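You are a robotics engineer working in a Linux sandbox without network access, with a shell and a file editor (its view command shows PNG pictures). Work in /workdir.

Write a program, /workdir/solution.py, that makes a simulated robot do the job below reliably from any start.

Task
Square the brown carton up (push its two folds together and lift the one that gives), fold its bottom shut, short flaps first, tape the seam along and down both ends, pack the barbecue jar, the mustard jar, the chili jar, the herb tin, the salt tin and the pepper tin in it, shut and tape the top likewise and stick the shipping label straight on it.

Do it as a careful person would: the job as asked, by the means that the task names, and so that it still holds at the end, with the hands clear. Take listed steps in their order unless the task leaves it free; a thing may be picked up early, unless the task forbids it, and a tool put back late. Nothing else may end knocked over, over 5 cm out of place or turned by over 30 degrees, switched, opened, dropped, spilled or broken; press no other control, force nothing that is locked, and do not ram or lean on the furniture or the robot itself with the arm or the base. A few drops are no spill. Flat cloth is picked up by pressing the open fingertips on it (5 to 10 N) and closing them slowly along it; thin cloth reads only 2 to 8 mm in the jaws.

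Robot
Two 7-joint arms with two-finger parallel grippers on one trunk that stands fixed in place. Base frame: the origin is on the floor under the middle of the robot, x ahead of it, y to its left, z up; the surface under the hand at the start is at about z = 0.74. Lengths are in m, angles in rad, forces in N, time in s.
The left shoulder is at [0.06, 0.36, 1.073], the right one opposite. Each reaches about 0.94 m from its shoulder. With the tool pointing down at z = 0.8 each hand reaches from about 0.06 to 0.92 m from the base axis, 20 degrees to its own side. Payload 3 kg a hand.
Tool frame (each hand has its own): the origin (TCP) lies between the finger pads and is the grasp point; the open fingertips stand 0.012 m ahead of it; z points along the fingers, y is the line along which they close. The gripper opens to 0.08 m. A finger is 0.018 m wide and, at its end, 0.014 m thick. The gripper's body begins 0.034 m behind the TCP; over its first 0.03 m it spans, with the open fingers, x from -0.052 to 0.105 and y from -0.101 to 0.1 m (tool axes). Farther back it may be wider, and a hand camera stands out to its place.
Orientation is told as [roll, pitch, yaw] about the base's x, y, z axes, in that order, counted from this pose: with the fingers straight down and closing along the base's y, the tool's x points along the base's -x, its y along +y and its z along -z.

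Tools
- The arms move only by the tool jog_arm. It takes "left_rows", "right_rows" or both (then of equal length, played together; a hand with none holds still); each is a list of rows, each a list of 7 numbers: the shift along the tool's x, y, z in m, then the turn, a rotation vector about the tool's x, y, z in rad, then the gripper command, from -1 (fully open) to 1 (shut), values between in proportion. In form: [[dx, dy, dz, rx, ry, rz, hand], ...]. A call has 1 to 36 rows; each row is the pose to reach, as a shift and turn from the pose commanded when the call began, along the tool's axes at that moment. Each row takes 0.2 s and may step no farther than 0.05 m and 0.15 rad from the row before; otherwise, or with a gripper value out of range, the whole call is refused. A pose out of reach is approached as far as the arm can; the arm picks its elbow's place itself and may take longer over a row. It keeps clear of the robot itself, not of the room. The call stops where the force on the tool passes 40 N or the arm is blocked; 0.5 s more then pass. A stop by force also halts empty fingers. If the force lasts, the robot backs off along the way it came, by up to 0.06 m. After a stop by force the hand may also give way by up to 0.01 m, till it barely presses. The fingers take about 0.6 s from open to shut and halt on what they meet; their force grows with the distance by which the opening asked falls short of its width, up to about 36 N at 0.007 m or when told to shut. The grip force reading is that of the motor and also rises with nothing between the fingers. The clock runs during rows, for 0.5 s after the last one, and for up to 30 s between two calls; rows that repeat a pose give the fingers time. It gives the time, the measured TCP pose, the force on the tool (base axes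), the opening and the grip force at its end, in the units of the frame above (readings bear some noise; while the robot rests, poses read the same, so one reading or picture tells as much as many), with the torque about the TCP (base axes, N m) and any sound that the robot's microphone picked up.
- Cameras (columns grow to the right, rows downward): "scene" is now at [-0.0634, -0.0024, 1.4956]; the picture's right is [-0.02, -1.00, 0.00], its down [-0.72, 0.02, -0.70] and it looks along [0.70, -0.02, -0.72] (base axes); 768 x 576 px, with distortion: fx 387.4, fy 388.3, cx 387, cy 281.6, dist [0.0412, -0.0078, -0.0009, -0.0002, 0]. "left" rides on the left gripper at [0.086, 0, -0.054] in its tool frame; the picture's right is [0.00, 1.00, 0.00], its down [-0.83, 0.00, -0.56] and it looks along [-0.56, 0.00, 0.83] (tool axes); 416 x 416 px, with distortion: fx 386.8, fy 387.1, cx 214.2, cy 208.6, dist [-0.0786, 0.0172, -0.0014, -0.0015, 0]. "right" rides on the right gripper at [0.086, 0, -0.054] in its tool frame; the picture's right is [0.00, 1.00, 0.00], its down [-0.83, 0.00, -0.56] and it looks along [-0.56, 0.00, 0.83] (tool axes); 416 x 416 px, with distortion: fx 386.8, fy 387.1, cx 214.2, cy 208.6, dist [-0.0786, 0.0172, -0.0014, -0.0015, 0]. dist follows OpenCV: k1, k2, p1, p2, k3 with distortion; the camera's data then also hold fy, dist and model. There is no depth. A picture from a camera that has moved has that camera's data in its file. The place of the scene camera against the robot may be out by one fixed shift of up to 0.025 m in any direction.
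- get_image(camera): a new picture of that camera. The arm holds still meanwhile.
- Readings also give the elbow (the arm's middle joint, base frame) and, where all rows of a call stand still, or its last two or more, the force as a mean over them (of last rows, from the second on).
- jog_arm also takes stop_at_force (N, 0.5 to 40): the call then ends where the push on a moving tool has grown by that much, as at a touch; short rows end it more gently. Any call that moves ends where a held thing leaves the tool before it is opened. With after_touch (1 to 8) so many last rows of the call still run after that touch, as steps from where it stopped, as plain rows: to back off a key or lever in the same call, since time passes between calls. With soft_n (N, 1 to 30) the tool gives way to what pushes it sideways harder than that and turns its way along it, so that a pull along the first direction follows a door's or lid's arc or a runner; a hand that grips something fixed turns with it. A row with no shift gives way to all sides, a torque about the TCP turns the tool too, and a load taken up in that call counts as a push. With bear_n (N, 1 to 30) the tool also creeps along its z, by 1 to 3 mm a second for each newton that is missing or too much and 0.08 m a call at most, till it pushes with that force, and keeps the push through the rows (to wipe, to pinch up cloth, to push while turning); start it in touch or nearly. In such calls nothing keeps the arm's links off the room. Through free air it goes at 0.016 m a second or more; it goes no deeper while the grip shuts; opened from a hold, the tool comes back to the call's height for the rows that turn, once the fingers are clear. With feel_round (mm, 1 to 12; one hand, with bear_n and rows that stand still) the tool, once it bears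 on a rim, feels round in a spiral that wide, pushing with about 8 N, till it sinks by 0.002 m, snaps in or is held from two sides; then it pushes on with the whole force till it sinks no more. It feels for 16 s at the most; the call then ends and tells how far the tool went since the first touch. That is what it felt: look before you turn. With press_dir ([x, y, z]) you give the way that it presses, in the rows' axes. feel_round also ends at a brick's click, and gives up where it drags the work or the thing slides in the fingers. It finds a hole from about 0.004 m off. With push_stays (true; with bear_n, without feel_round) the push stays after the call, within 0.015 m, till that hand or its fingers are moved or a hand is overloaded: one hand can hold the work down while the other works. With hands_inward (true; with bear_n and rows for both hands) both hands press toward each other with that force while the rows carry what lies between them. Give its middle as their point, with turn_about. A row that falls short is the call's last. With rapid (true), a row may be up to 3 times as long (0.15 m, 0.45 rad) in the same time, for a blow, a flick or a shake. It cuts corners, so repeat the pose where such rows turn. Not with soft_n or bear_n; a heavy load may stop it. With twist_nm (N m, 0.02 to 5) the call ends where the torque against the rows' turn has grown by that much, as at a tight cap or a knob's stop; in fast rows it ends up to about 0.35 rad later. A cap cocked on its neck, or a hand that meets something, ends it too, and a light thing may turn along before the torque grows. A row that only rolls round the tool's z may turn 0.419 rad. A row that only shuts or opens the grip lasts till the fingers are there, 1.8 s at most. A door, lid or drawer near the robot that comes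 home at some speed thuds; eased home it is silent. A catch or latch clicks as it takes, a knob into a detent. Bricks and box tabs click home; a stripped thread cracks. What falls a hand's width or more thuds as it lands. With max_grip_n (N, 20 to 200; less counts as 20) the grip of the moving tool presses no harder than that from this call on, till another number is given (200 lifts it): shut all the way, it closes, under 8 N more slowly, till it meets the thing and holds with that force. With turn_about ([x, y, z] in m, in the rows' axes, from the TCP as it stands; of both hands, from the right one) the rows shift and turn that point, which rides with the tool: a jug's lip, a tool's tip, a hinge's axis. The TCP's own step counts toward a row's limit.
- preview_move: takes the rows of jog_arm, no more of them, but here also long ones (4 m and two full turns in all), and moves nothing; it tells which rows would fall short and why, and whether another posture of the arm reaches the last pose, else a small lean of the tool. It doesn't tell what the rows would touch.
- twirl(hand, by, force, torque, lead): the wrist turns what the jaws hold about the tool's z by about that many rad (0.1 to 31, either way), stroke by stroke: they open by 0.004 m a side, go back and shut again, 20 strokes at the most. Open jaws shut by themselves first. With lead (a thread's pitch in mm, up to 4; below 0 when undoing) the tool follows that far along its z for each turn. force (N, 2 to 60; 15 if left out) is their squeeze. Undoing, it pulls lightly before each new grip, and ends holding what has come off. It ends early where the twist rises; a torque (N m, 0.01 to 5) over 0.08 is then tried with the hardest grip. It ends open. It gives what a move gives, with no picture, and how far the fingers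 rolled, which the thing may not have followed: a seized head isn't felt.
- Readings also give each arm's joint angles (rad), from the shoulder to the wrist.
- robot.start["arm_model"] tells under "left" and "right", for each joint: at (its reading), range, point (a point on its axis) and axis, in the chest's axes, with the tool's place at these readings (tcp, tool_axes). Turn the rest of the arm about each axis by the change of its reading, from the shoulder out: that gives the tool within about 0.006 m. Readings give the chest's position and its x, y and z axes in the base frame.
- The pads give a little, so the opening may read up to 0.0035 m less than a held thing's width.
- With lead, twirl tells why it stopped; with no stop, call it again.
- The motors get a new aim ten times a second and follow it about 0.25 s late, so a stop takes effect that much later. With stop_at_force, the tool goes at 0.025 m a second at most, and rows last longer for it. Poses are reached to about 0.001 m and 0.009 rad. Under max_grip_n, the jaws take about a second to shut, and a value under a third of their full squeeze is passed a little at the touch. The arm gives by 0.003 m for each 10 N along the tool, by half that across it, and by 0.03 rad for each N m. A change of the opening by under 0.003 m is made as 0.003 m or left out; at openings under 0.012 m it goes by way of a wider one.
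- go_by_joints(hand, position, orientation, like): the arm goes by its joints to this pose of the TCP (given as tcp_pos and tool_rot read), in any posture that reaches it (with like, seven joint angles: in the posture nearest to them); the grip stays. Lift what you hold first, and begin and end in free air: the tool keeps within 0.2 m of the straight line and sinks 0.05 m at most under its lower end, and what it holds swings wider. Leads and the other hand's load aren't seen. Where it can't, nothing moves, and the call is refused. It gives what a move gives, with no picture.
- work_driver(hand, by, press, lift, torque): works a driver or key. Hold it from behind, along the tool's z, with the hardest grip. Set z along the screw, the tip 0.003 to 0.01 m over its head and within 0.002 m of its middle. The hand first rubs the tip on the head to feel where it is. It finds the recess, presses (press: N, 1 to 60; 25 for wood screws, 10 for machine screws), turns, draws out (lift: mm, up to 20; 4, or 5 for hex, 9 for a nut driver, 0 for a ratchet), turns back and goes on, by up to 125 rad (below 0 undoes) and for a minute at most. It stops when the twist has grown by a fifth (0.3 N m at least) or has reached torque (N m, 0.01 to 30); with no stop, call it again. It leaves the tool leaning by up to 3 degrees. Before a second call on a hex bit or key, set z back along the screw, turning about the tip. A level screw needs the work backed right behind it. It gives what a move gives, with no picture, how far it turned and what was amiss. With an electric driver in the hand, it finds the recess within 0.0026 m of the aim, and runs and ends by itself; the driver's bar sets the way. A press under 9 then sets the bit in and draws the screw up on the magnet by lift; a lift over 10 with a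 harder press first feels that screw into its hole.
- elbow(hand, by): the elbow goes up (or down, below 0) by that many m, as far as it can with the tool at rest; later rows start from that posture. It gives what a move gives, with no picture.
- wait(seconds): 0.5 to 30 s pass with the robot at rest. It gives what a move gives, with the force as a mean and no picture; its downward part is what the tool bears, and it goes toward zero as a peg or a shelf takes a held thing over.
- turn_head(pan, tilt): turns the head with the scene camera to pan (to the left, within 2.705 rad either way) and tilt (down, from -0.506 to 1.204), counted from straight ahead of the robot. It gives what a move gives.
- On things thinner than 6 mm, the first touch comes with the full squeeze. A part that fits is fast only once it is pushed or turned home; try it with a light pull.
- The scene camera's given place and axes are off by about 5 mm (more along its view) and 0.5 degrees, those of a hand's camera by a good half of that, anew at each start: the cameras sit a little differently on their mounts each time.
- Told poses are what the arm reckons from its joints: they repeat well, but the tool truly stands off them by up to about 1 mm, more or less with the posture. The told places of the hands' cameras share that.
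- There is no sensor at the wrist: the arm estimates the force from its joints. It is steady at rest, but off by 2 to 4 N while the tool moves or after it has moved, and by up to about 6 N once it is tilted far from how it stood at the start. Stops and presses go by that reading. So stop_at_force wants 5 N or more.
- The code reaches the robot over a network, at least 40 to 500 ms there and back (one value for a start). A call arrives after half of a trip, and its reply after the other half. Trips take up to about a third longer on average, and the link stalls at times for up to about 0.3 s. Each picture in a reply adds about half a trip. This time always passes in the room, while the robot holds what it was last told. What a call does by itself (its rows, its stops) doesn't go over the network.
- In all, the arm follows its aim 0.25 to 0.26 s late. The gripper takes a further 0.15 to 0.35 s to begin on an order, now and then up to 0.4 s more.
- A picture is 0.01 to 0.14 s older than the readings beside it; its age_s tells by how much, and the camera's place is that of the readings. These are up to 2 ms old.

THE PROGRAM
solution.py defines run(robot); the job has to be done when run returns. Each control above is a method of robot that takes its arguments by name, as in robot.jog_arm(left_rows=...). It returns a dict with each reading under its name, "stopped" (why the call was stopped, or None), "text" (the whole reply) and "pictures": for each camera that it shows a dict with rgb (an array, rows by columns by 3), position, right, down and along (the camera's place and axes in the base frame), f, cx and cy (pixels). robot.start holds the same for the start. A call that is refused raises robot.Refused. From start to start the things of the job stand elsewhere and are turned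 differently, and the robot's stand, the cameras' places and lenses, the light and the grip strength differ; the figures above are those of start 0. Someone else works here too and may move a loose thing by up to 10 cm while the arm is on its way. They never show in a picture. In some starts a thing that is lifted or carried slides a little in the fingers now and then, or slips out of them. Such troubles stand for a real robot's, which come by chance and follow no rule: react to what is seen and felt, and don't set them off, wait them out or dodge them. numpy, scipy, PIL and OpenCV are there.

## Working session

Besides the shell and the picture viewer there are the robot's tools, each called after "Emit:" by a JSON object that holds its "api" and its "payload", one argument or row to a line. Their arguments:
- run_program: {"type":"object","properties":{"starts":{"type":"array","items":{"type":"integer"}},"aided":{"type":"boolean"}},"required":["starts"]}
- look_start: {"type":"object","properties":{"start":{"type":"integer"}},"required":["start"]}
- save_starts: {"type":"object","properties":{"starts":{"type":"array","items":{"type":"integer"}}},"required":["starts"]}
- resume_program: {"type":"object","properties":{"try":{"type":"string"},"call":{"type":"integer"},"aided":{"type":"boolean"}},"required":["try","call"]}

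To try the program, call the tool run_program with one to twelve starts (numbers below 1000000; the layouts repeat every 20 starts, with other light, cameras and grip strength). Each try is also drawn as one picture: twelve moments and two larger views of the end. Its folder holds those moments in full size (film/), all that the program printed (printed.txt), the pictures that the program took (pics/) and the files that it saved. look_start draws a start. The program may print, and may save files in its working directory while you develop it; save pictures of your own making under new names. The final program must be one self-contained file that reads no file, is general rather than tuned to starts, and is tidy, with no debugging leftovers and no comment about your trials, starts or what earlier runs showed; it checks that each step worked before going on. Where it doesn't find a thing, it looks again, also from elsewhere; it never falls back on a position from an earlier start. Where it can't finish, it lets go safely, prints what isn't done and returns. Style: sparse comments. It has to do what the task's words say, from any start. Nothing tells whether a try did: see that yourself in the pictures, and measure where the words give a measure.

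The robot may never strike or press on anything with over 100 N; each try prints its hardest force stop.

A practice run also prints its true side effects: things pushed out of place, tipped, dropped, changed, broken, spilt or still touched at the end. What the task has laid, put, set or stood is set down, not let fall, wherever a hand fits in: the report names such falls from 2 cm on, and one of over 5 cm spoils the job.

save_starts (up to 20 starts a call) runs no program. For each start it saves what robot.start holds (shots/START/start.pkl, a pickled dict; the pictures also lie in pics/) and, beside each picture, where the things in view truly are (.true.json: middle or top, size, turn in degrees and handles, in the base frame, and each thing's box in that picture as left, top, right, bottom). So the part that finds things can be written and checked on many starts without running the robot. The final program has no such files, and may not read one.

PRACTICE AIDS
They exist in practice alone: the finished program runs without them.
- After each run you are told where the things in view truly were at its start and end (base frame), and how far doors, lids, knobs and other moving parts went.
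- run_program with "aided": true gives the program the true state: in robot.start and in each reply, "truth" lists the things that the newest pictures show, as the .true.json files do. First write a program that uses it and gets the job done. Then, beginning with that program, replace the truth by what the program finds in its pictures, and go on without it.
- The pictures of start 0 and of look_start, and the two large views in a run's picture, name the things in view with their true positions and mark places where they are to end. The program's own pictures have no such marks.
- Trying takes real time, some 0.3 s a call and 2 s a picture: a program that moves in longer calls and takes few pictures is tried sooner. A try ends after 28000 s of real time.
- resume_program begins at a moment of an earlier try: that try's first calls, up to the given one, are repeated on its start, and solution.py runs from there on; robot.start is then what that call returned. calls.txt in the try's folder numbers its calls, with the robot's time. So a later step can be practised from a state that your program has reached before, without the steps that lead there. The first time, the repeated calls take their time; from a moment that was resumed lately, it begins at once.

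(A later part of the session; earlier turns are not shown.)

```bash
cd /workdir && ls && wc -l src/*.py && cat src/28_view.py
```

```text
__pycache__
build.py
dev
mk.sh
old
pics
runs
shots
solution.py
src
start0
tools
v
  125 src/00_base.py
  206 src/10_bot.py
  124 src/20_poses.py
  184 src/28_view.py
   72 src/29_shapes.py
  130 src/30_eyes.py
  103 src/35_tape.py
  912 src/40_job.py
    9 src/90_run.py
  156 src/99_dev.py
 2021 total


# Log of red and of blue over green, with the table as white: under glare, in full; the tolerance; the brightness.
COLOURS = {"white": ((0.0, 0.03), (0.03, -0.04), 0.08, (0.5, 9)),
           "paper": ((0.0, 0.01), (-0.09, 0.08), 0.11, (0.62, 9)),
           "dark": ((0.02, 0.0), (-0.06, 0.1), 0.1, (0, 0.52)),
           "card": ((0.16, -0.23), (0.27, -0.42), 0.075, (0.05, 1.15)),
           "tape": ((0.33, -0.5), (0.44, -0.85), 0.09, (0.2, 1.2)),
           "barbecue jar": ((0.2, 0.02), (0.6, -0.11), 0.11, (0.1, 0.66)),
           "mustard jar": ((0.2, -0.95), (0.26, -2.2), 0.13, (0.4, 9)),
           "chili jar": ((0.75, -0.03), (1.35, -0.35), 0.18, (0.35, 9)),
           "herb tin": ((-0.22, -0.13), (-0.68, -0.5), 0.14, (0.15, 1.1)),
           "salt tin": ((-0.2, 0.3), (-0.55, 0.65), 0.15, (0.25, 9))}
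COLOURS["pepper tin"], COLOURS["red"] = COLOURS["dark"], COLOURS["chili jar"]


def lattice(*spans):
    return np.stack(np.meshgrid(*spans, indexing="ij"), -1).reshape(-1, len(spans)).astype(float)


def about(middle, reach, step):
    return middle + np.arange(-round(reach / step), round(reach / step) + 1) * step


def ring(s, l, z, r, degrees=range(0, 360, 15)):
    return np.array([(s + r * cos(a), l + r * sin(a), z) for a in degrees])


def whiteness(rgb):
    """The colour of the table, which is the brightest wide thing in view."""
    pixels = np.asarray(rgb, float).reshape(-1, 3)
    pixels = pixels[pixels[:, 2] >= np.percentile(pixels[:, 2], 75)]
    unclipped = pixels[pixels.max(axis=1) < 250]
    tint = np.median(unclipped if len(unclipped) > 500 else pixels, axis=0)
    return tint * np.median(pixels[:, 2]) / tint[2]


class View:
    """One picture without its distortion; hidden holds the corners of convex things that block the sight."""

    def __init__(self, picture, white, shift, hidden=()):
        self.focal, self.centre = vec(picture["f"], picture["fy"]), vec(picture["cx"], picture["cy"])
        self.axes = np.array([picture[k] for k in ("right", "down", "along")], float)
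        self.origin = np.array(picture["position"], float) + shift @ self.axes
        K = np.vstack([np.c_[np.diag(self.focal), self.centre], Z])
        rgb = np.asarray(picture["rgb"], np.float32)
        full = cv2.undistort(np.dstack([rgb, np.ones_like(rgb[..., 0])]), K, np.array(picture["dist"], float))
        self.rgb = cv2.GaussianBlur(full[..., :3], (0, 0), 0.8) / white.astype(np.float32) + 0.01
        self.tint = np.log(self.rgb[..., [0, 2]] / self.rgb[..., 1:2])
        self.seen = cv2.erode((full[..., 3] > 0.99) * (1 - self.cover(hidden)), np.ones((5, 5)), borderValue=0)
        self.layers, self.on_hand = {}, len(hidden) > 0

    def project(self, points):
        q = (points - self.origin) @ self.axes.T
        return q[..., :2] / np.maximum(q[..., 2:], 0.02) * self.focal + self.centre

    def cover(self, parts):
        mask = np.zeros(self.rgb.shape[:2], np.uint8)
        for part in parts:
            cv2.fillConvexPoly(mask, cv2.convexHull(self.project(part).round().astype(np.int32)), 1)
        return mask

    def layer(self, colours):
        """How well each pixel has one of the colours, from 0 to 1."""
        if colours not in self.layers:
            light, likes = self.rgb.max(axis=2), []
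            for name in colours.split(", "):
                a, b, tolerance, (low, high) = COLOURS[name]
                line, off = np.subtract(b, a), self.tint - a
                off = np.linalg.norm(off - np.clip(off @ line / (line @ line), 0, 1)[..., None] * line, axis=2)
                lit = np.clip(np.minimum(light - low, high - light) / 0.1 + 0.5, 0, 1) if low else np.clip((high - light) / 0.1 + 0.5, 0, 1)
                likes.append(lit / (1 + (off / np.hypot(tolerance, 0.01 / light)) ** 6))
            self.layers[colours] = np.max(likes, axis=0).astype(np.float32)
        return self.layers[colours]

    def pick(self, image, pixels):
        u, v = pixels.round().astype(int).T
        return image[np.clip(v, 0, image.shape[0] - 1), np.clip(u, 0, image.shape[1] - 1)].T

    def read(self, colours, points):
        """The layer at points in space; NaN where they are out of sight."""
        pixels = self.project(points)
        return np.where(self.pick(self.seen, pixels), self.pick(self.layer(colours), pixels), np.nan)

    def outline(self, parts):
        """Points on the rim of what the parts cover, as weights of their corners, and the rim's outward normals."""
        corners, first, mixes, normals = self.project(np.vstack(parts)), 0, [], []
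        for part in parts:
            hull = first + cv2.convexHull(corners[first:first + len(part)].astype(np.float32), returnPoints=False).ravel()
            first += len(part)
            for i, j in zip(hull, np.roll(hull, -1)):
                du, dv = corners[j] - corners[i]
                length = math.hypot(du, dv)
                n = math.ceil(min(length, 900) / 5) if length > 0.7 else 0
                mix = np.zeros((n, len(corners)))
                mix[:, j] = (np.arange(n) + 0.5) / max(n, 1)
                mix[:, i] = 1 - mix[:, j]
                mixes.append(mix)
                normals += [(dv / length, -du / length) for _ in range(n)]
        mix, normals = np.vstack(mixes), np.array(normals).reshape(-1, 2)
        beside = mix @ corners + 2.5 * normals
        keep = self.pick(self.cover(parts) * self.seen, beside) == 0
        return mix[keep], normals[keep]

    def edges(self, colours, pixels, normals, reach):
        """How far along each normal the colour ends, and how clearly."""
        if not len(pixels):
            return np.zeros((2, 0))
        steps = np.arange(-reach - 4, reach + 5)
        u, v = (pixels[:, None] + steps[:, None] * normals[:, None]).astype(np.float32).transpose(2, 0, 1)
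        like, seen, rgb = (cv2.remap(image, u, v, cv2.INTER_LINEAR) for image in (self.layer(colours), self.seen, self.rgb))
        drop = np.maximum(like[:, :-8] + like[:, 2:-6] - like[:, 6:-2] - like[:, 8:], 0) / 2 * seen[:, 8:] * seen[:, :-8]
        slope = np.linalg.norm(rgb[:, 2:] - rgb[:, :-2], axis=2)[:, 2:-2]
        k = np.argmax(drop * np.sqrt(slope[:, 1:-1]) / (1 + (steps[4:-4] / reach) ** 2), axis=1)
        rows = np.arange(len(k))
        a, b, c = (slope[rows, k + i] for i in range(3))
        return k - reach + np.clip((c - a) / np.maximum(2 * (2 * b - a - c), 1e-3), -1, 1), drop[rows, k]


def fit(views, colours, shape, start, spread, reaches=(24, 12, 6, 3)):
    """Changes the numbers of a shape till its outline lies on the colour's edges; also gives the share that does.

    Two cameras disagree a little, so they may see it shifted opposite ways."""
    q = start = np.r_[start, 0.0, 0.0]
    spread = np.r_[spread, [0.003 if len(views) > 1 else 1e-6] * 2]
    for reach in np.repeat(reaches, 2):
        parts, trials = shape(*q[:-2]), np.vstack([q, q + np.diag(spread * 0.01)])
        corners = np.array([np.vstack(shape(*trial[:-2])) for trial in trials])
        rows = []
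        for view, way in zip(views, (1, -1)):
            mix, normals = view.outline(parts)
            pixels = mix @ view.project(corners + way * trials[:, None, -2:] @ [X, Y])
            rates = ((pixels[1:] - pixels[0]) * normals).sum(axis=2).T / 0.01
            rows.append(np.column_stack([*view.edges(colours, pixels[0], normals, reach), view.pick(view.seen, pixels[0]), rates]))
        rows = np.vstack(rows)
        (gaps, clear, seen), rates, step = rows.T[:3], rows[:, 3:], np.zeros(len(q))
        for scale in (reach, reach / 2, reach / 4):
            weight = (seen * clear ** 2 / (1 + ((gaps - rates @ step) / scale) ** 2) ** 2 / scale ** 2)[:, None] * rates
            step = np.linalg.solve(weight.T @ rates + np.eye(len(q)), weight.T @ gaps + (start - q) / spread)
        q = q + step * spread
    return q[:-2], seen @ ((clear > 0.3) & (abs(gaps - rates @ step) < 2)) / max(seen.sum(), 0.4 * len(seen), 10)


def filling(views, colours, parts, par=0.5):
    """By how many pixels the colours exceed the share par within the parts."""
    return sum(np.sum((view.layer(colours) - par) * view.seen * view.cover(parts)) for view in views)


def placed(spots, points):
    """The points of a thing for each of its spots (x, y, heading)."""
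    (a, b, z), (c, s) = points.T, (f(np.radians(spots[:, 2:])) for f in (np.cos, np.sin))
    return np.stack([spots[:, :1] + a * c - b * s, spots[:, 1:2] + a * s + b * c, TABLE + z + 0 * c], -1)


def locate(marks, spots):
    """The best of the spots for marks of (view, colours, wanted or not, points), and its score up to 1."""
    scores = []
    for view, colours, wanted, points in marks:
        like = view.read(colours, placed(spots, points))
        scores.append(np.nan_to_num(like if wanted else 1 - like, nan=0.3).mean(axis=1))
    score = np.prod(scores, axis=0) ** (2 / len(marks))
    best = (score >= score.max() * 0.97) & (np.linalg.norm(spots[:, :2] - spots[score.argmax(), :2], axis=1) < 0.03)
    return Place(*spots[best].mean(axis=0)), float(score.max())


def fit_at(views, colours, shape, place, rest, spread, reaches=(24, 12, 6, 3)):
    return fit(views, colours, shape, (*place.key(), *rest), (0.03, 0.03, 8, *spread), reaches)


def search(views, colours, shape, guess, rest=(), spread=(), reach=0.14, turns=30, margin=0.01):
    """Fits a shape of (x, y, heading, *rest) at the guess or, failing that, anywhere within reach of it."""
    near = fit_at(views, colours, shape, guess, rest, spread)
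    if near[1] > 0.75:
        return near
    marks, parts = [], shape(*guess.key(), *rest)
    for view in views:
        mix, normals = view.outline(parts)
        some = slice(None, None, len(mix) // 40 + 1)
        for wanted, by in ((True, -margin), (False, margin)):
            points = mix[some] @ np.vstack(parts) + normals[some] @ view.axes[:2] * by
            marks.append((view, colours, wanted, np.column_stack([*guess.local(points), points[:, 2] - TABLE])))
    spots = lattice(about(guess.x, reach, margin), about(guess.y, reach, margin), about(guess.heading, turns, 10))
    far = fit_at(views, colours, shape, locate(marks, spots)[0], rest, spread, (12, 6, 3))
    return near if near[1] >= far[1] else far
```

```bash
cd /workdir && cat src/30_eyes.py
```

```text
class Eyes:
    """Finds things in views; each finder gives None for a thing that it doesn't see."""

    def __init__(self, bot):
        self.bot = bot
        self.white, self.shifts = {}, {camera: [] for camera in ("scene", *HANDS)}

    def look(self, *cameras):
        return [self.view(camera) for camera in cameras]

    def view(self, camera, gauge=None):
        """The camera's true place is gauged on the outline of something known: a hand's on its open fingertips."""
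        bot, hidden = self.bot, []
        picture = bot.call("get_image", camera=camera)["pictures"][camera]
        white, shifts = self.white.setdefault(camera, whiteness(picture["rgb"])), self.shifts[camera]
        if camera in HANDS:
            pose = bot.pos(camera), bot.rot(camera), bot.width(camera)
            hidden = finger_shape(*pose, FINGER)
            if pose[2] > 0.074 and len(shifts) < 9:
                gauge = "dark", finger_shape(*pose, PAD_OUTLINE), (0.004, 0.004, 0.006)
        if gauge:
            colours, parts, spread = gauge
            raw = View(picture, white, np.zeros(3))
            shift, share = fit([raw], colours, lambda *by: [part - by @ raw.axes for part in parts], (0, 0, 0), spread)
            if share > 0.3 and norm(shift / spread) < 4:
                shifts.append((share, *shift))
        best = sorted(shifts)[len(shifts) // 2:] or [(0, 0, 0, 0)]
        return View(picture, white, np.median(best, axis=0)[1:], hidden)

    def gauged_scene(self, flat):
        return self.view("scene", ("card", flat_shape(*flat.key()), (0.012, 0.012, 0.012)))

    def table(self, views, guess):
        q, share = search(views, "white", table_shape, guess, reach=0.2, turns=20, margin=0.02)
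        return Place(*q) if share > 0.25 else None

    def flat(self, views, guess):
        q, share = search(views, "card", flat_shape, guess, reach=0.3, turns=40, margin=0.02)
        return Place(*q) if share > 0.5 else None

    def tube(self, views, guess):
        q, share = search(views, "card", tube_shape, guess, [0], [8])
        return Place(*q[:3]) if share > 0.45 and abs(q[3]) < 15 else None

    def box(self, views, guess):
        """Where the outline doesn't fit the flaps that are expected, other angles are tried for each."""
        def fitted(how, place, flaps):
            return how(views, "card, tape", partial(box_shape, guess.top), place, (0, *flaps), (2, *(15 if a < 88 else 1 for a in flaps)))

        def filled(q):
            return filling(views, "card, tape", box_shape(guess.top, *q))

        q, share = fitted(partial(search, turns=60), guess, guess.flaps)
        for k, deg in lattice(range(4), (-60, 0, 45, 90)) if share < 0.75 else ():
            other = fitted(fit_at, Place(*q[:3]), np.where(np.arange(4) == k, deg, q[4:]))
            if other[1] > share + 0.03 and filled(other[0]) > filled(q):
                q, share = other
        return Place(*q[:3], guess.top, q[4:]) if share > 0.55 else None

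    def gun(self, views, guess, reach=0.16):
        q, share = search(views, "red", partial(gun_shape, 0), guess, reach=reach, turns=90)
        return Place(*q) if share > 0.55 else None

    def dropped_gun(self, views, guess):
        """By its handle; the head is then tried at both ends of that, on each side and each edge."""
        handle, found = Place(*search(views, "red", handle_shape, guess, reach=0.3, turns=90)[0]), []
        for end, roll, askew in product((0, 180), (0, 90, 180, 270), (-15, 0, 15)):
            colours, heading = "red, tape, card" if roll % 180 else "red", handle.heading + end + askew
            start = Place(*(handle.xy + 0.06 * vec(cos(heading), sin(heading))), heading)
            q, share = fit_at(views, colours, partial(gun_shape, roll), start, (), (), (12, 6, 3))
            if share > 0.55:
                found.append((filling(views, colours, gun_shape(roll, *q), 0.25), Place(*q, roll=roll)))
        return max(found, key=lambda f: f[0])[1] if found else None

    def label(self, views, guess, z=FEEDER, reach=0.16):
        q, share = search(views, "paper", partial(label_shape, z), guess, reach=reach, turns=50, margin=0.008)
        return Place(*q) if share > 0.5 else None

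    def leaflet(self, views, guess):
        """By the pattern of its nine drawings; gives the middle of its lower edge."""
        drawings = np.vstack([lattice((0.156, 0.055, -0.05), (0.226, 0.139)), (-0.154, 0.228), (0.107, 0.05), (-0.1, 0.05)])
        paper = np.vstack([lattice((0.205, 0.106, 0.002, -0.102, -0.2), (0.226,)), lattice((0.205, -0.115, -0.155, -0.195), (0.139,)),
                           lattice((0.18, 0.03, -0.025, -0.18), (0.03, 0.07)), lattice((0.16, 0.055), (0.093, 0.183))])
        drawings = (drawings[:, None] + lattice(both(0.014), both(0.01))).reshape(-1, 2)
        l, up = np.vstack([drawings, paper, paper]).T
        bright = np.arange(len(l)) >= len(drawings)
        spots = lattice(about(guess.x, 0.2, 0.008), about(guess.y, 0.3, 0.008), about(guess.heading, 24, 4))
        view = views[0]
        blue = view.pick(view.rgb[..., 2], view.project(placed(spots, np.c_[up * sin(30), l, up * cos(30)])))
        match = (blue[:, bright].mean(axis=1) - blue[:, ~bright].mean(axis=1)) * bright.std() / (blue.std(axis=1) + 0.01)
        return Place(*spots[match.argmax()]) if match.max() > 0.75 else None

    def item(self, views, name, spots, base=0.0, least=(0.55, 0.3)):
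        """By its lid, at one of the spots; the lid's far rim tells it from the body, which has the same colour."""
        view, z = views[0], base + ITEMS[name]
        away = np.degrees(np.arctan2(*(spots - view.origin[:2]).T[::-1]))
        lid = np.vstack([ring(0, 0, z, 0.019, range(0, 360, 30)), ring(0, 0, z, 0.008, range(0, 360, 90))])
        place, score = locate([(view, name, True, lid), (view, name, False, ring(0, 0, z, 0.032, range(-105, 106, 15)))], np.c_[spots, away])
        q, share = fit([view], name, lambda x, y: [ring(x, y, TABLE + z, 0.0247)], (place.x, place.y), (0.005, 0.005), (6, 3))
        return Place(*q) if score > least[0] and share > least[1] else None

    def fallen_item(self, views, name, spots):
        """Standing, or lying with its lid to the left."""
        view, standing = views[0], self.item(views, name, spots, least=(0.35, 0.51))
        if standing:
            return standing
        blob = np.vstack([ring(0, 0, 0.045, r, range(0, 360, 30)) for r in (0.007, 0.016)])
        middle = locate([(view, name, True, blob), (view, name, False, ring(0, 0, 0.03, 0.065))], np.c_[spots, 0 * spots[:, 0]])[0]
        (x, y, heading), share = max((search(views, name, partial(lying_shape, name), Place(middle.x, middle.y, heading),
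                                             reach=0.025, turns=10, margin=0.005) for heading in range(0, 180, 30)), key=lambda f: f[1])
        ways = Place(x, y, heading, roll=90), Place(x, y, heading + 180, roll=90)
        return max(ways, key=lambda item: self.lid_signs(view, name, item)) if share > 0.33 else None

    def lid_signs(self, view, name, item):
        """A jar's label lies toward its foot; a tin has a bright line all round below its lid."""
        near = math.degrees(math.atan2(view.origin[2] - TABLE, item.local(view.origin)[0]))
        arc = ring(0, ITEM_R, 0, ITEM_R, about(near, 70, 5))[:, [0, 2, 1]]
        lines = about(-0.018, 0.008, 0.002) if "jar" in name else about(0.015, 0.006, 0.0005)
        pixels = view.project(item.world(arc + lines[:, None, None] * Y))
        light = view.pick(view.rgb[..., 0 if name == "salt tin" else 2], pixels)
        return light.mean() if "jar" in name else np.percentile(light, 20, axis=1).max()

    def taped(self, view, box, line):
        """The share of a line along the seam where the colour differs from that of the card on both sides."""
        pixels = view.project(box.world(line + vec(-0.048, 0.048, -0.015, -0.007, 0.007, 0.015)[:, None, None] * Y))
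        colour = np.dstack([*view.pick(view.tint, pixels), 0.2 * np.log(view.pick(view.rgb[..., 1], pixels))])
        differs = np.linalg.norm(colour[2:, None] - colour[:2], axis=3).min(axis=1) > 0.08
        return np.mean((differs * view.pick(view.seen, pixels[2:])).sum(axis=0) >= 2)
```

```bash
cd /workdir && sed -n 1,460p src/40_job.py
```

```text
class Job:
    """Every step looks first and can be taken up again after a trouble."""

    HOVER = TABLE + 0.22
    LEANS = range(-25, 26, 5)

    def __init__(self, robot):
        self.bot = Bot(robot)
        self.eyes = Eyes(self.bot)
        self.shoulder = {h: arm.point[1, :2] for h, arm in self.bot.arm.items()}
        self.items, self.packed = {}, []
        self.table = self.leaflet = self.flat = self.site = self.box = self.gun = self.gun_home = self.label = None
        self.held = self.in_doubt = None
        self.has_label = self.gun_astray = False
        self.misses = 0

    def steps(self):
        return [("find the things", self.find_things),
                ("clear the work place", self.clear_site),
                ("square the carton up", self.square),
                ("stand the carton on its head", self.stand_up),
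                ("turn the carton to the work place", self.line_up),
                ("fold the bottom shut", self.shut),
                ("tape the bottom", self.tape),
                ("put the tape gun back", self.tidy_gun),
                ("turn the carton upright", self.flip),
                ("open the top flaps", self.open_top),
                *(("pack the " + name, partial(self.pack, name)) for name in ITEMS),
                ("fold the top shut", self.shut),
                ("tape the top", self.tape),
                ("put the tape gun back again", self.tidy_gun),
                ("stick the label on", self.stick_label),
                ("take the hands away", self.park)]

    def tried(self, name, action):
        try:
            action()
            return True
        except (Trouble, self.bot.robot.Refused) as trouble:
            print("%s: %s" % (name, trouble))
            return False

    def attempt(self, name, step):
        for _ in range(8):
            if self.tried(name, step):
                return True
            if not any(self.tried("let go", self.let_go) for _ in range(3)):
                break
        return False

    def let_go(self):
        """Puts down what the hands hold and lifts them clear."""
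        bot = self.bot
        bot.wait(0.5)
        bot.sync(*HANDS)
        if self.held and bot.width("left") > 0.04:
            p, R = self.held
            bot.rise(p[2] + 0.18, ["left"])
            bot.travel((p + Z * 0.18, R))
            self.set_down(p, R)
        elif self.held:
            self.items[self.in_doubt] = bot.p["left"][:2]
        self.held = None
        carried = self.gun_home and bot.w["right"] == SHUT
        armed = carried and bot.width("right") > 0.014 and not self.gun_astray
        if carried and not armed:
            self.gun = Place(*bot.p["right"][:2], self.gun.heading)
        self.gun_astray = self.gun_home and not armed
        hands = ["left"] if armed else HANDS
        bot.grip(**{h: min(bot.width(h) + 0.02, OPEN) for h in (["left"] if self.has_label else hands)}, max_grip_n=200)
        bot.shift(**{h: (Z - bot.R[h][:, 2]) * 0.03 for h in hands}, step=0.02, may_stop=True)
        bot.rise(TABLE + 0.33, hands, may_stop=True)
        for h in hands:
            if bot.arm[h].margin(bot.joints(h)) < 0.05:
                bot.repose(h, *parked(h))
        if armed:
            self.lift_gun()
            self.park(["left"])
            self.return_gun()

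    # Finding things

    def park(self, hands=HANDS):
        self.bot.rise(1.06, hands, may_stop=True)
        self.bot.travel(**{h: parked(h) for h in hands})

    def seek(self, what, guess, stand, cameras, see, close=0.04):
        """Looks from a stand over the thing till it is where it was expected; else from higher up, then with the head."""
        for _ in range(4):
            stand(guess)
            found = see(self.eyes.look(*cameras), guess)
            if found and found.gap(guess) < close:
                return found
            if not found:
                self.bot.shift(**{h: Z * 0.12 for h in cameras}, may_stop=True)
                found = see(self.eyes.look(*cameras), guess)
            if not found:
                self.park(cameras)
                found = see(self.eyes.look("scene"), guess)
            guess = found or guess
        raise Trouble("can't find " + what)

    def survey(self, what, see):
        """With the head, turned another way each time that it sees nothing."""
        for pan, tilt in ((0, 0.85), (0.3, 0.95), (-0.3, 0.95)):
            self.bot.call("turn_head", pan=pan, tilt=tilt)
            found = see(self.eyes.look("scene"))
            if found:
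                return found
        raise Trouble("can't find " + what)

    def find_things(self):
        eyes = self.eyes
        self.park()
        self.flat = self.survey("the carton", lambda views: eyes.flat(views, Place(0.52, 0)))
        self.find_flat()
        self.park()
        views = [eyes.gauged_scene(self.flat)]

        def find(what, see):
            return see(views) or self.survey(what, see)

        table = self.table = find("the table", lambda v: eyes.table(v, Place(self.flat.x - 0.2, self.flat.y - 0.05)))
        self.gun = find("the tape gun", lambda v: eyes.gun(v, Place(*table.at(0.25, -0.3)[:2]), 0.3))
        self.leaflet = find("the leaflet", lambda v: eyes.leaflet(v, Place(*table.at(0.5)[:2])))
        self.label = find("the label", lambda v: eyes.label(v, Place(*self.gun.at(0.03, -0.19)[:2]), reach=0.2))
        self.items = {name: find("the " + name, lambda v: eyes.item(v, name, self.item_spots())).xy for name in ITEMS}

        x = float(np.clip(min(max(table.x + 0.16, 0.52), self.leaflet.x - 0.21), 0.478, 0.57))
        y = float(np.clip(self.flat.y, np.interp(x, [0.478, 0.51, 0.54, 0.57], [0.008, -0.045, -0.06, -0.03]), 0.02))
        self.site = Place(x, y, np.interp(x, [0.478, 0.5, 0.57], [37.7, 34.5, 23 - 50 * y]))  # where both arms reach every side

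    def find_flat(self):
        def stand(flat):
            self.bot.rise(1.0)
            self.bot.travel(*((vec(flat.x - 0.15, flat.y + s * 0.14, 1.07), down(), OPEN) for s in (1, -1)))

        self.flat = self.seek("the flat carton", self.flat, stand, HANDS, self.eyes.flat, 0.06)

    def stand_over(self, box, lateral=0.165, up=0.216):
        if box.heading > 60:
            box, up = Place(box.x, box.y, 0, box.top), up + 0.06
        self.bot.rise(box.at(z=up - 0.1)[2])
        self.bot.travel(*((box.at(0, s * lateral, up), axes(-Z, s * box.side), OPEN) for s in (1, -1)))

    def stand_beside(self, box, hand="right"):
        out = box.side * OUTWARD[hand][1]
        self.bot.rise(box.at(z=0.1)[2], [hand])
        self.bot.travel(**{hand: (box.at(z=0.2) + out * 0.27, axes(-Z * cos(12) - out * sin(12), out), OPEN)})

    def find_tube(self):
        self.box = self.seek("the squared carton", self.box, partial(self.stand_over, lateral=0.2, up=0.36), HANDS, self.eyes.tube)

    def find_box(self, flaps=None, hand=None):
        box = Place(*self.box.key(), self.box.top, self.box.flaps if flaps is None else flaps)
        stand, cameras = (partial(self.stand_beside, hand=hand), [hand]) if hand else (self.stand_over, HANDS)
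        self.box = self.seek("the carton", box, stand, cameras, self.eyes.box)

    def find_gun(self):
        def stand(gun):
            self.bot.rise(self.HOVER, ["right"])
            self.bot.travel(right=(gun.at(-0.02, 0, 0.25), down(gun.heading), 0.06))

        self.gun = self.seek("the tape gun", self.gun, stand, ["right"], self.eyes.gun)

    def find_dropped_gun(self):
        def stand(gun):
            self.bot.rise(TABLE + 0.36, ["right"])
            self.bot.travel(right=(vec(max(gun.x - 0.17, 0.34), gun.y, TABLE + 0.36), down(), 0.06))

        self.gun = self.seek("the tape gun", self.gun, stand, ["right"], self.eyes.dropped_gun)

    def find_label(self):
        def stand(label):
            self.bot.rise(self.HOVER, ["right"])
            self.bot.travel(right=(label.at(-0.04, 0, FEEDER + 0.18), down(label.heading), 0.06))

        self.label = self.seek("the label", self.label, stand, ["right"], self.eyes.label)

    def item_spots(self):
        spots = self.table.world(lattice(np.arange(0, TABLE_DEPTH, 0.005), np.arange(-0.3, TABLE_HALF, 0.005), [0]))[:, :2]
        return spots[self.gun.local(spots)[1] > 0.1]

    def find_item(self, name, leans):
        """Also notes where its neighbours are."""
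        spots, self.in_doubt = self.item_spots(), name

        def see(views, _):
            for other in set(self.items) - {name, *self.packed}:
                found = self.eyes.item(views, other, spots[np.linalg.norm(spots - self.items[other], axis=1) < 0.13])
                if found and views[0].on_hand:
                    self.items[other] = found.xy
            return self.eyes.item(views, name, spots)

        self.items[name] = self.seek("the " + name, Place(*self.items[name]), lambda place: self.hover(name, place.xy, leans),
                                     ["left"], see).xy

    def find_fallen_item(self, name):
        spots = self.item_spots()
        if self.box:
            spots = spots[np.any(np.abs(self.box.local(spots)) > [[HALF_L], [HALF_W]], axis=0)]
        item = self.seek("the " + name, Place(*self.items[name]), lambda place: self.hover(name, place.xy + self.site.side[:2] * 0.03, [0]),
                         ["left"], lambda views, _: self.eyes.fallen_item(views, name, spots))
        self.items[name] = item.xy
        return item

    # Jars and tins

    def drag_path(self):
        """The flat carton goes clear of the gun first, then straight and level with the work place."""
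        y = max(self.flat.y, self.gun.at(0.071, 0.03)[1] + 0.054 + FOLD + 0.07)
        keys = [self.flat.key(), (self.flat.x, y, self.flat.heading), (self.site.x, y, 0)]
        return [self.flat] + [Place(*k) for k in blend(keys, (0.012, 0.012, 3))]

    def in_the_way(self, p, spare=0.0):
        """Whether an item at p (or at each of them) would be hit by the carton or by a hand that works on it."""
        s, l = self.site.local(p)
        hit = (np.hypot(s, l) < 0.275 + spare) | ((abs(s) < 0.08 + spare) & (abs(l) < 0.35 + spare))
        if self.box is None:
            for flat in self.drag_path():
                s, l = flat.local(p)
                hit |= np.hypot(np.maximum(abs(s) - 0.134, 0), np.maximum(abs(l) - FOLD, 0)) < 0.042 + spare
            hit |= (abs(s) < 0.14 + spare) & (abs(l) < FOLD + 0.10 + spare)
            hit |= (abs(s) < 0.06 + spare) & (abs(l) < FOLD + 0.175 + spare)
        return hit

    def others(self, name):
        return np.array([p for n, p in self.items.items() if n != name and n not in self.packed]).reshape(-1, 2)

    def free_spot(self, name, wanted=0.1):
        spots = self.table.world(lattice(np.arange(0.06, TABLE_DEPTH - 0.1, 0.01), np.arange(0, TABLE_HALF - 0.06, 0.01), [0]))[:, :2]
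        reach = np.linalg.norm(spots - self.shoulder["left"], axis=1)
        s, l = self.leaflet.local(spots)
        spots = spots[(reach > 0.35) & (reach < 0.74) & ((s < -0.07) | (l > 0.29)) & ~self.in_the_way(spots, 0.012)]
        room = np.linalg.norm(spots[:, None] - self.others(name), axis=2).min(axis=1, initial=1.0)
        if not (room > 0.08).any():
            raise Trouble("no room to set the %s aside" % name)
        cost = np.linalg.norm(spots - self.items[name], axis=1) + 5 * np.maximum(wanted - room, 0) + (room <= 0.08)
        return spots[np.argmin(cost)]

    def grasp_point(self, name, p):
        return np.r_[p, TABLE + ITEMS[name] - GRASP_DEPTH]

    def room(self, points, carton=(0.2, 0.165), name=None):
        """How far the points keep from the things on the table, but for the named one; carton holds its half sizes."""
        z = points[..., 2] - TABLE
        s, l = self.leaflet.local(points)
        gaps = [np.maximum(0.577 * z - s, abs(l) - 0.21) - 0.012]
        s, l = self.label.local(points)
        gaps.append(np.max([abs(s - 0.026) - 0.06, abs(l) - 0.06, z - FEEDER], axis=0))
        if self.box:
            s, l = self.box.local(points)
            gaps.append(np.maximum(abs(s) - carton[0], abs(l) - carton[1]))
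        for other in set(self.items) - {name, *self.packed}:
            aside = np.linalg.norm(points[..., :2] - self.items[other], axis=-1) - 0.026
            gaps.append(np.hypot(np.maximum(aside, 0), np.maximum(z - ITEMS[other], 0)))
        return np.min(gaps)

    def grasp(self, name, p, leans, like=-50):
        """How much room the hand lacks at an item at p, and the yaw and lean at which it lacks least."""
        shoulder = self.shoulder["left"]

        def lack(yaw, lean):
            R = down(yaw) @ turn(Y, -lean)
            reach = norm(p - 0.21 * R[:2, 2] - shoulder)
            room = self.room(self.grasp_point(name, p) + HAND_POINTS @ R.T, name=name)
            return max(0.008 - room, 0) + max(0.325 - reach, reach - 0.78, 0)

        options = [(lack(yaw, lean), yaw, lean) for yaw in bearing(p - shoulder) + np.arange(-170, 81, 10) for lean in leans]
        return min(options, key=lambda o: 2e4 * o[0] + abs(o[1] - like) + 5 * abs(o[2]))

    def hover(self, name, p, leans):
        _, yaw, lean = self.grasp(name, p, leans)
        self.bot.rise(self.HOVER, ["left"])
        self.bot.travel((np.r_[p, self.HOVER], down(yaw) @ turn(Y, -lean), 0.076))
        return yaw, lean

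    def pick(self, name, leans):
        bot = self.bot
        yaw, lean = self.hover(name, self.items[name], leans)
        p = self.grasp_point(name, self.items[name])
        bot.go(p + Z * 0.04)
        if not self.eyes.item(self.eyes.look("left"), name, lattice(about(p[0], 0.008, 0.002), about(p[1], 0.008, 0.002))):
            raise Trouble("the %s has moved" % name)
        self.take(name, p, 0.056)
        return yaw, lean

    def take(self, name, p, widest):
        bot = self.bot
        bot.go(p, stop_at_force=10)
        bot.grip(SHUT)
        if not 0.043 < bot.width("left") < widest:
            raise Trouble("missed the " + name)
        self.held = p, bot.R["left"]

    def set_down(self, p, R):
        """Lowers what the left hand holds till it stands, and lets go."""
        bot = self.bot
        bot.go((p + Z * 0.018, R), step=0.03)
        bot.go(p - Z * 0.003, step=0.003, stop_at_force=6, may_stop=True)
        bot.grip(max(bot.width("left"), 0.049) + 0.009)
        self.held = None
        bot.go([bot.p["left"] + Z * 0.02 - R[:, 1] * R[2, 1] * 0.02, np.r_[p[:2] - R[:2, 2] * 0.03, self.HOVER]])

    def set_aside(self, name):
        self.find_item(name, self.LEANS)
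        spot = self.free_spot(name)
        yaw, lean = self.pick(name, self.LEANS)
        start = self.bot.p["left"]
        R = down(self.grasp(name, spot, [lean], yaw)[1]) @ turn(Y, -lean)
        way = start[:2] + np.linspace(0, 1, 30)[:, None] * (spot - start[:2])
        crowded = np.linalg.norm(way[:, None] - self.others(name), axis=2).min(initial=1.0) < 0.1
        lift = Z * (0.09 if crowded else 0.025)
        end = np.r_[spot, start[2]]
        self.bot.go([start + lift] * 2 + [(end + lift, R)] * 2, step=0.03)
        self.items[name] = spot
        self.set_down(end, R)

    def shortfall(self, name, p, R):
        """How much room and reach the left hand lacks for coming to a pose along its fingers, if need be under a flap."""
        arm, points = self.bot.arm["left"], p + np.vstack([HAND_POINTS, WRIST_POINTS]) @ R.T
        height = points[:, 2] - TABLE
        flare = CARD + np.clip((height - 0.085) * 1.73, 0, 0.076)
        room = min(self.room(points, (HALF_L + flare, HALF_W + flare), name), self.room(points - R[:, 2] * 0.12, name=name), height.min())
        lack, q = max(0.008 - room, 0), arm.posture(p, R)
        for point in (p, self.above(p, R)):
            q, error = arm.solve(point, R, q)
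            lack += 3 * error + max(0.15 - min(arm.margin(q), q[5]), 0) / 5
        return lack

    def above(self, p, R):
        return np.r_[p[:2] - R[:2, 2] * 0.12, self.HOVER - 0.02]

    def fallen_grips(self, name, item):
        """Each with whether it can stand the item up, which takes a hand that leans toward the lid."""
        askew = (-22, 0, 22)
        across = [yaw + by for yaw in (90, 270) for by in askew]
        by_ends = [yaw + by for yaw in (0, 180) for by in (askew if "tin" in name else [0])]
        for yaw, lean in product(across + by_ends if item.roll else range(0, 360, 30), (0, 28, -20, -50 if item.roll else -65)):
            R = down(item.heading + yaw) @ turn(Y, -lean)
            to_lid = np.clip(-R[:, 2] @ item.side / 0.4, -1, 1) * (yaw % 90 == 0)
            p = item.at(0, to_lid * (ITEMS[name] / 2 - 0.016), ITEM_R) if item.roll else self.grasp_point(name, item.xy)
            yield p, R, bool(item.roll and to_lid == 1)

    def fetch_item(self, name, item):
        """To a free spot, where it is stood up or else laid so that this can be done next."""
        bot, spot, half = self.bot, self.free_spot(name, 0.2), ITEMS[name] / 2
        grips = sorted(self.fallen_grips(name, item), key=lambda g: self.shortfall(name, *g[:2]) + 0.002 * (g[1][2, 2] - 2 * g[2]))
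        p, R, rights = grips[self.misses]
        self.misses += 1
        if self.shortfall(name, p, R) > 0.05:
            raise Trouble("the %s lies out of reach" % name)
        lies = item.roll and not rights

        def end(yaw):
            T = turn(Z, yaw) @ turn(item.d, 82 * rights)
            return np.r_[spot, TABLE + (ITEM_R if lies else half)] + T @ (p - item.at(z=ITEM_R if item.roll else half)), T @ R

        def cost(yaw):
            later = [g for g in self.fallen_grips(name, Place(*spot, item.heading + yaw, roll=90)) if g[2] and lies]
            return self.shortfall(name, *end(yaw)) + min((self.shortfall(name, *g[:2]) for g in later), default=0) + abs(yaw) / 1e5

        p_end, R_end = end(min(range(-180, 180, 30), key=cost))
        way = [self.above(p, R), p - R[:, 2] * 0.12]
        bot.travel((way[0], R, OPEN))
        bot.go(way + [p - R[:, 2] * 0.04])
        self.take(name, p, 0.077)
        bot.go(way[::-1], step=0.02)
        bot.travel((self.above(p_end, R_end), R_end))
        self.items[name], self.misses = spot, 0
        bot.go(p_end + Z * 0.1)
        self.set_down(p_end, R_end)

    def restore_item(self):
        """After a trouble with an item, which may have fallen over or come to stand where it is hard to take."""
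        name = self.in_doubt
        for _ in range(4):
            item = name and self.find_fallen_item(name)
            if not item or (not item.roll and self.grasp(name, item.xy, self.LEANS)[0] < 0.004):
                return
            self.fetch_item(name, item)
        raise Trouble("the %s doesn't stand up" % name)

    def awkward(self, name):
        return self.grasp(name, self.items[name], [packing_lean(name)])[0] > 0.004

    def clear_site(self):
        self.restore_item()
        for name in sorted(self.items, key=lambda n: -self.items[n][1]):
            if self.in_the_way(self.items[name]) or self.awkward(name):
                self.set_aside(name)
        self.in_doubt = None

    def in_carton(self, name):
        inside = self.box.world(lattice(about(0, 0.099, 0.003), about(0, 0.063, 0.003), [0]))[:, :2]
        return self.eyes.item(self.eyes.look("left"), name, inside, 0.006)

    def retake(self, name):
        """Tells whether an item has slipped into the carton, and takes it again where a finger fits in beside it."""
        bot = self.bot
        self.park(["left"])
        self.find_box(hand="right")
        box = self.box
        bot.travel((box.at(0, 0.03, 0.16), axes(-Z, box.side), 0.076))
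        item = self.in_carton(name)
        if item and abs(box.local(item.xy)[0]) < 0.08:
            s, l = box.local(item.xy)
            p, R = packing(box, name, s, l)
            p[:2] = box.at(s * 0.925, l)[:2]
            bot.go([(p + Z * 0.14, R, 0.061), p + Z * 0.04])
            self.take(name, p, 0.056)
        return bool(item)

    def pack(self, name):
        bot, leans = self.bot, [packing_lean(name)]
        self.stand_beside(self.box)
        if not (self.in_doubt and self.retake(name)):
            self.restore_item()
            self.find_item(name, leans)
            if self.awkward(name):
                self.set_aside(name)
                self.find_item(name, leans)
            self.pick(name, leans)
            self.find_box(hand="right")
        if self.held:
            p, R = packing(self.box, name, *slot(name))
            high = TABLE + 0.17 + ITEMS[name]
            bot.rise(high, ["left"])
            bot.travel((np.r_[p[:2], high], R))
            self.set_down(p, R)
        if not self.in_carton(name):
            raise Trouble("it doesn't stand in the carton")
        self.packed.append(name)
        self.in_doubt = None

    # The carton

    def drag(self):
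        bot, path = self.bot, self.drag_path()
        if path[0].gap(path[-1]) < 0.01 and abs(path[0].heading) < 4:
            return
        left, right = ([(flat.at(0, s * 0.11, z + 0.009), axes(-Z, s * flat.side), 0.03) for flat in path]
                       for s, z in ((1, 0.0107), (-1, 0.0137)))
        bot.travel(raised(left[0], 0.16), raised(right[0], 0.16))
        bot.go(raised(left[0], 0.012), raised(right[0], 0.012))
        bot.go([left[0]] * 2 + left, [right[0]] * 2 + right, step=0.006)
        self.flat = path[-1]
        self.find_flat()
        if self.flat.gap(path[-1]) > 0.025 or abs(self.flat.heading) > 8:
            raise Trouble("the carton didn't come along")

    def square(self):
        bot, self.box = self.bot, None
        self.find_flat()
        self.drag()
        flat = self.flat

        def sweep(degrees, press):
```

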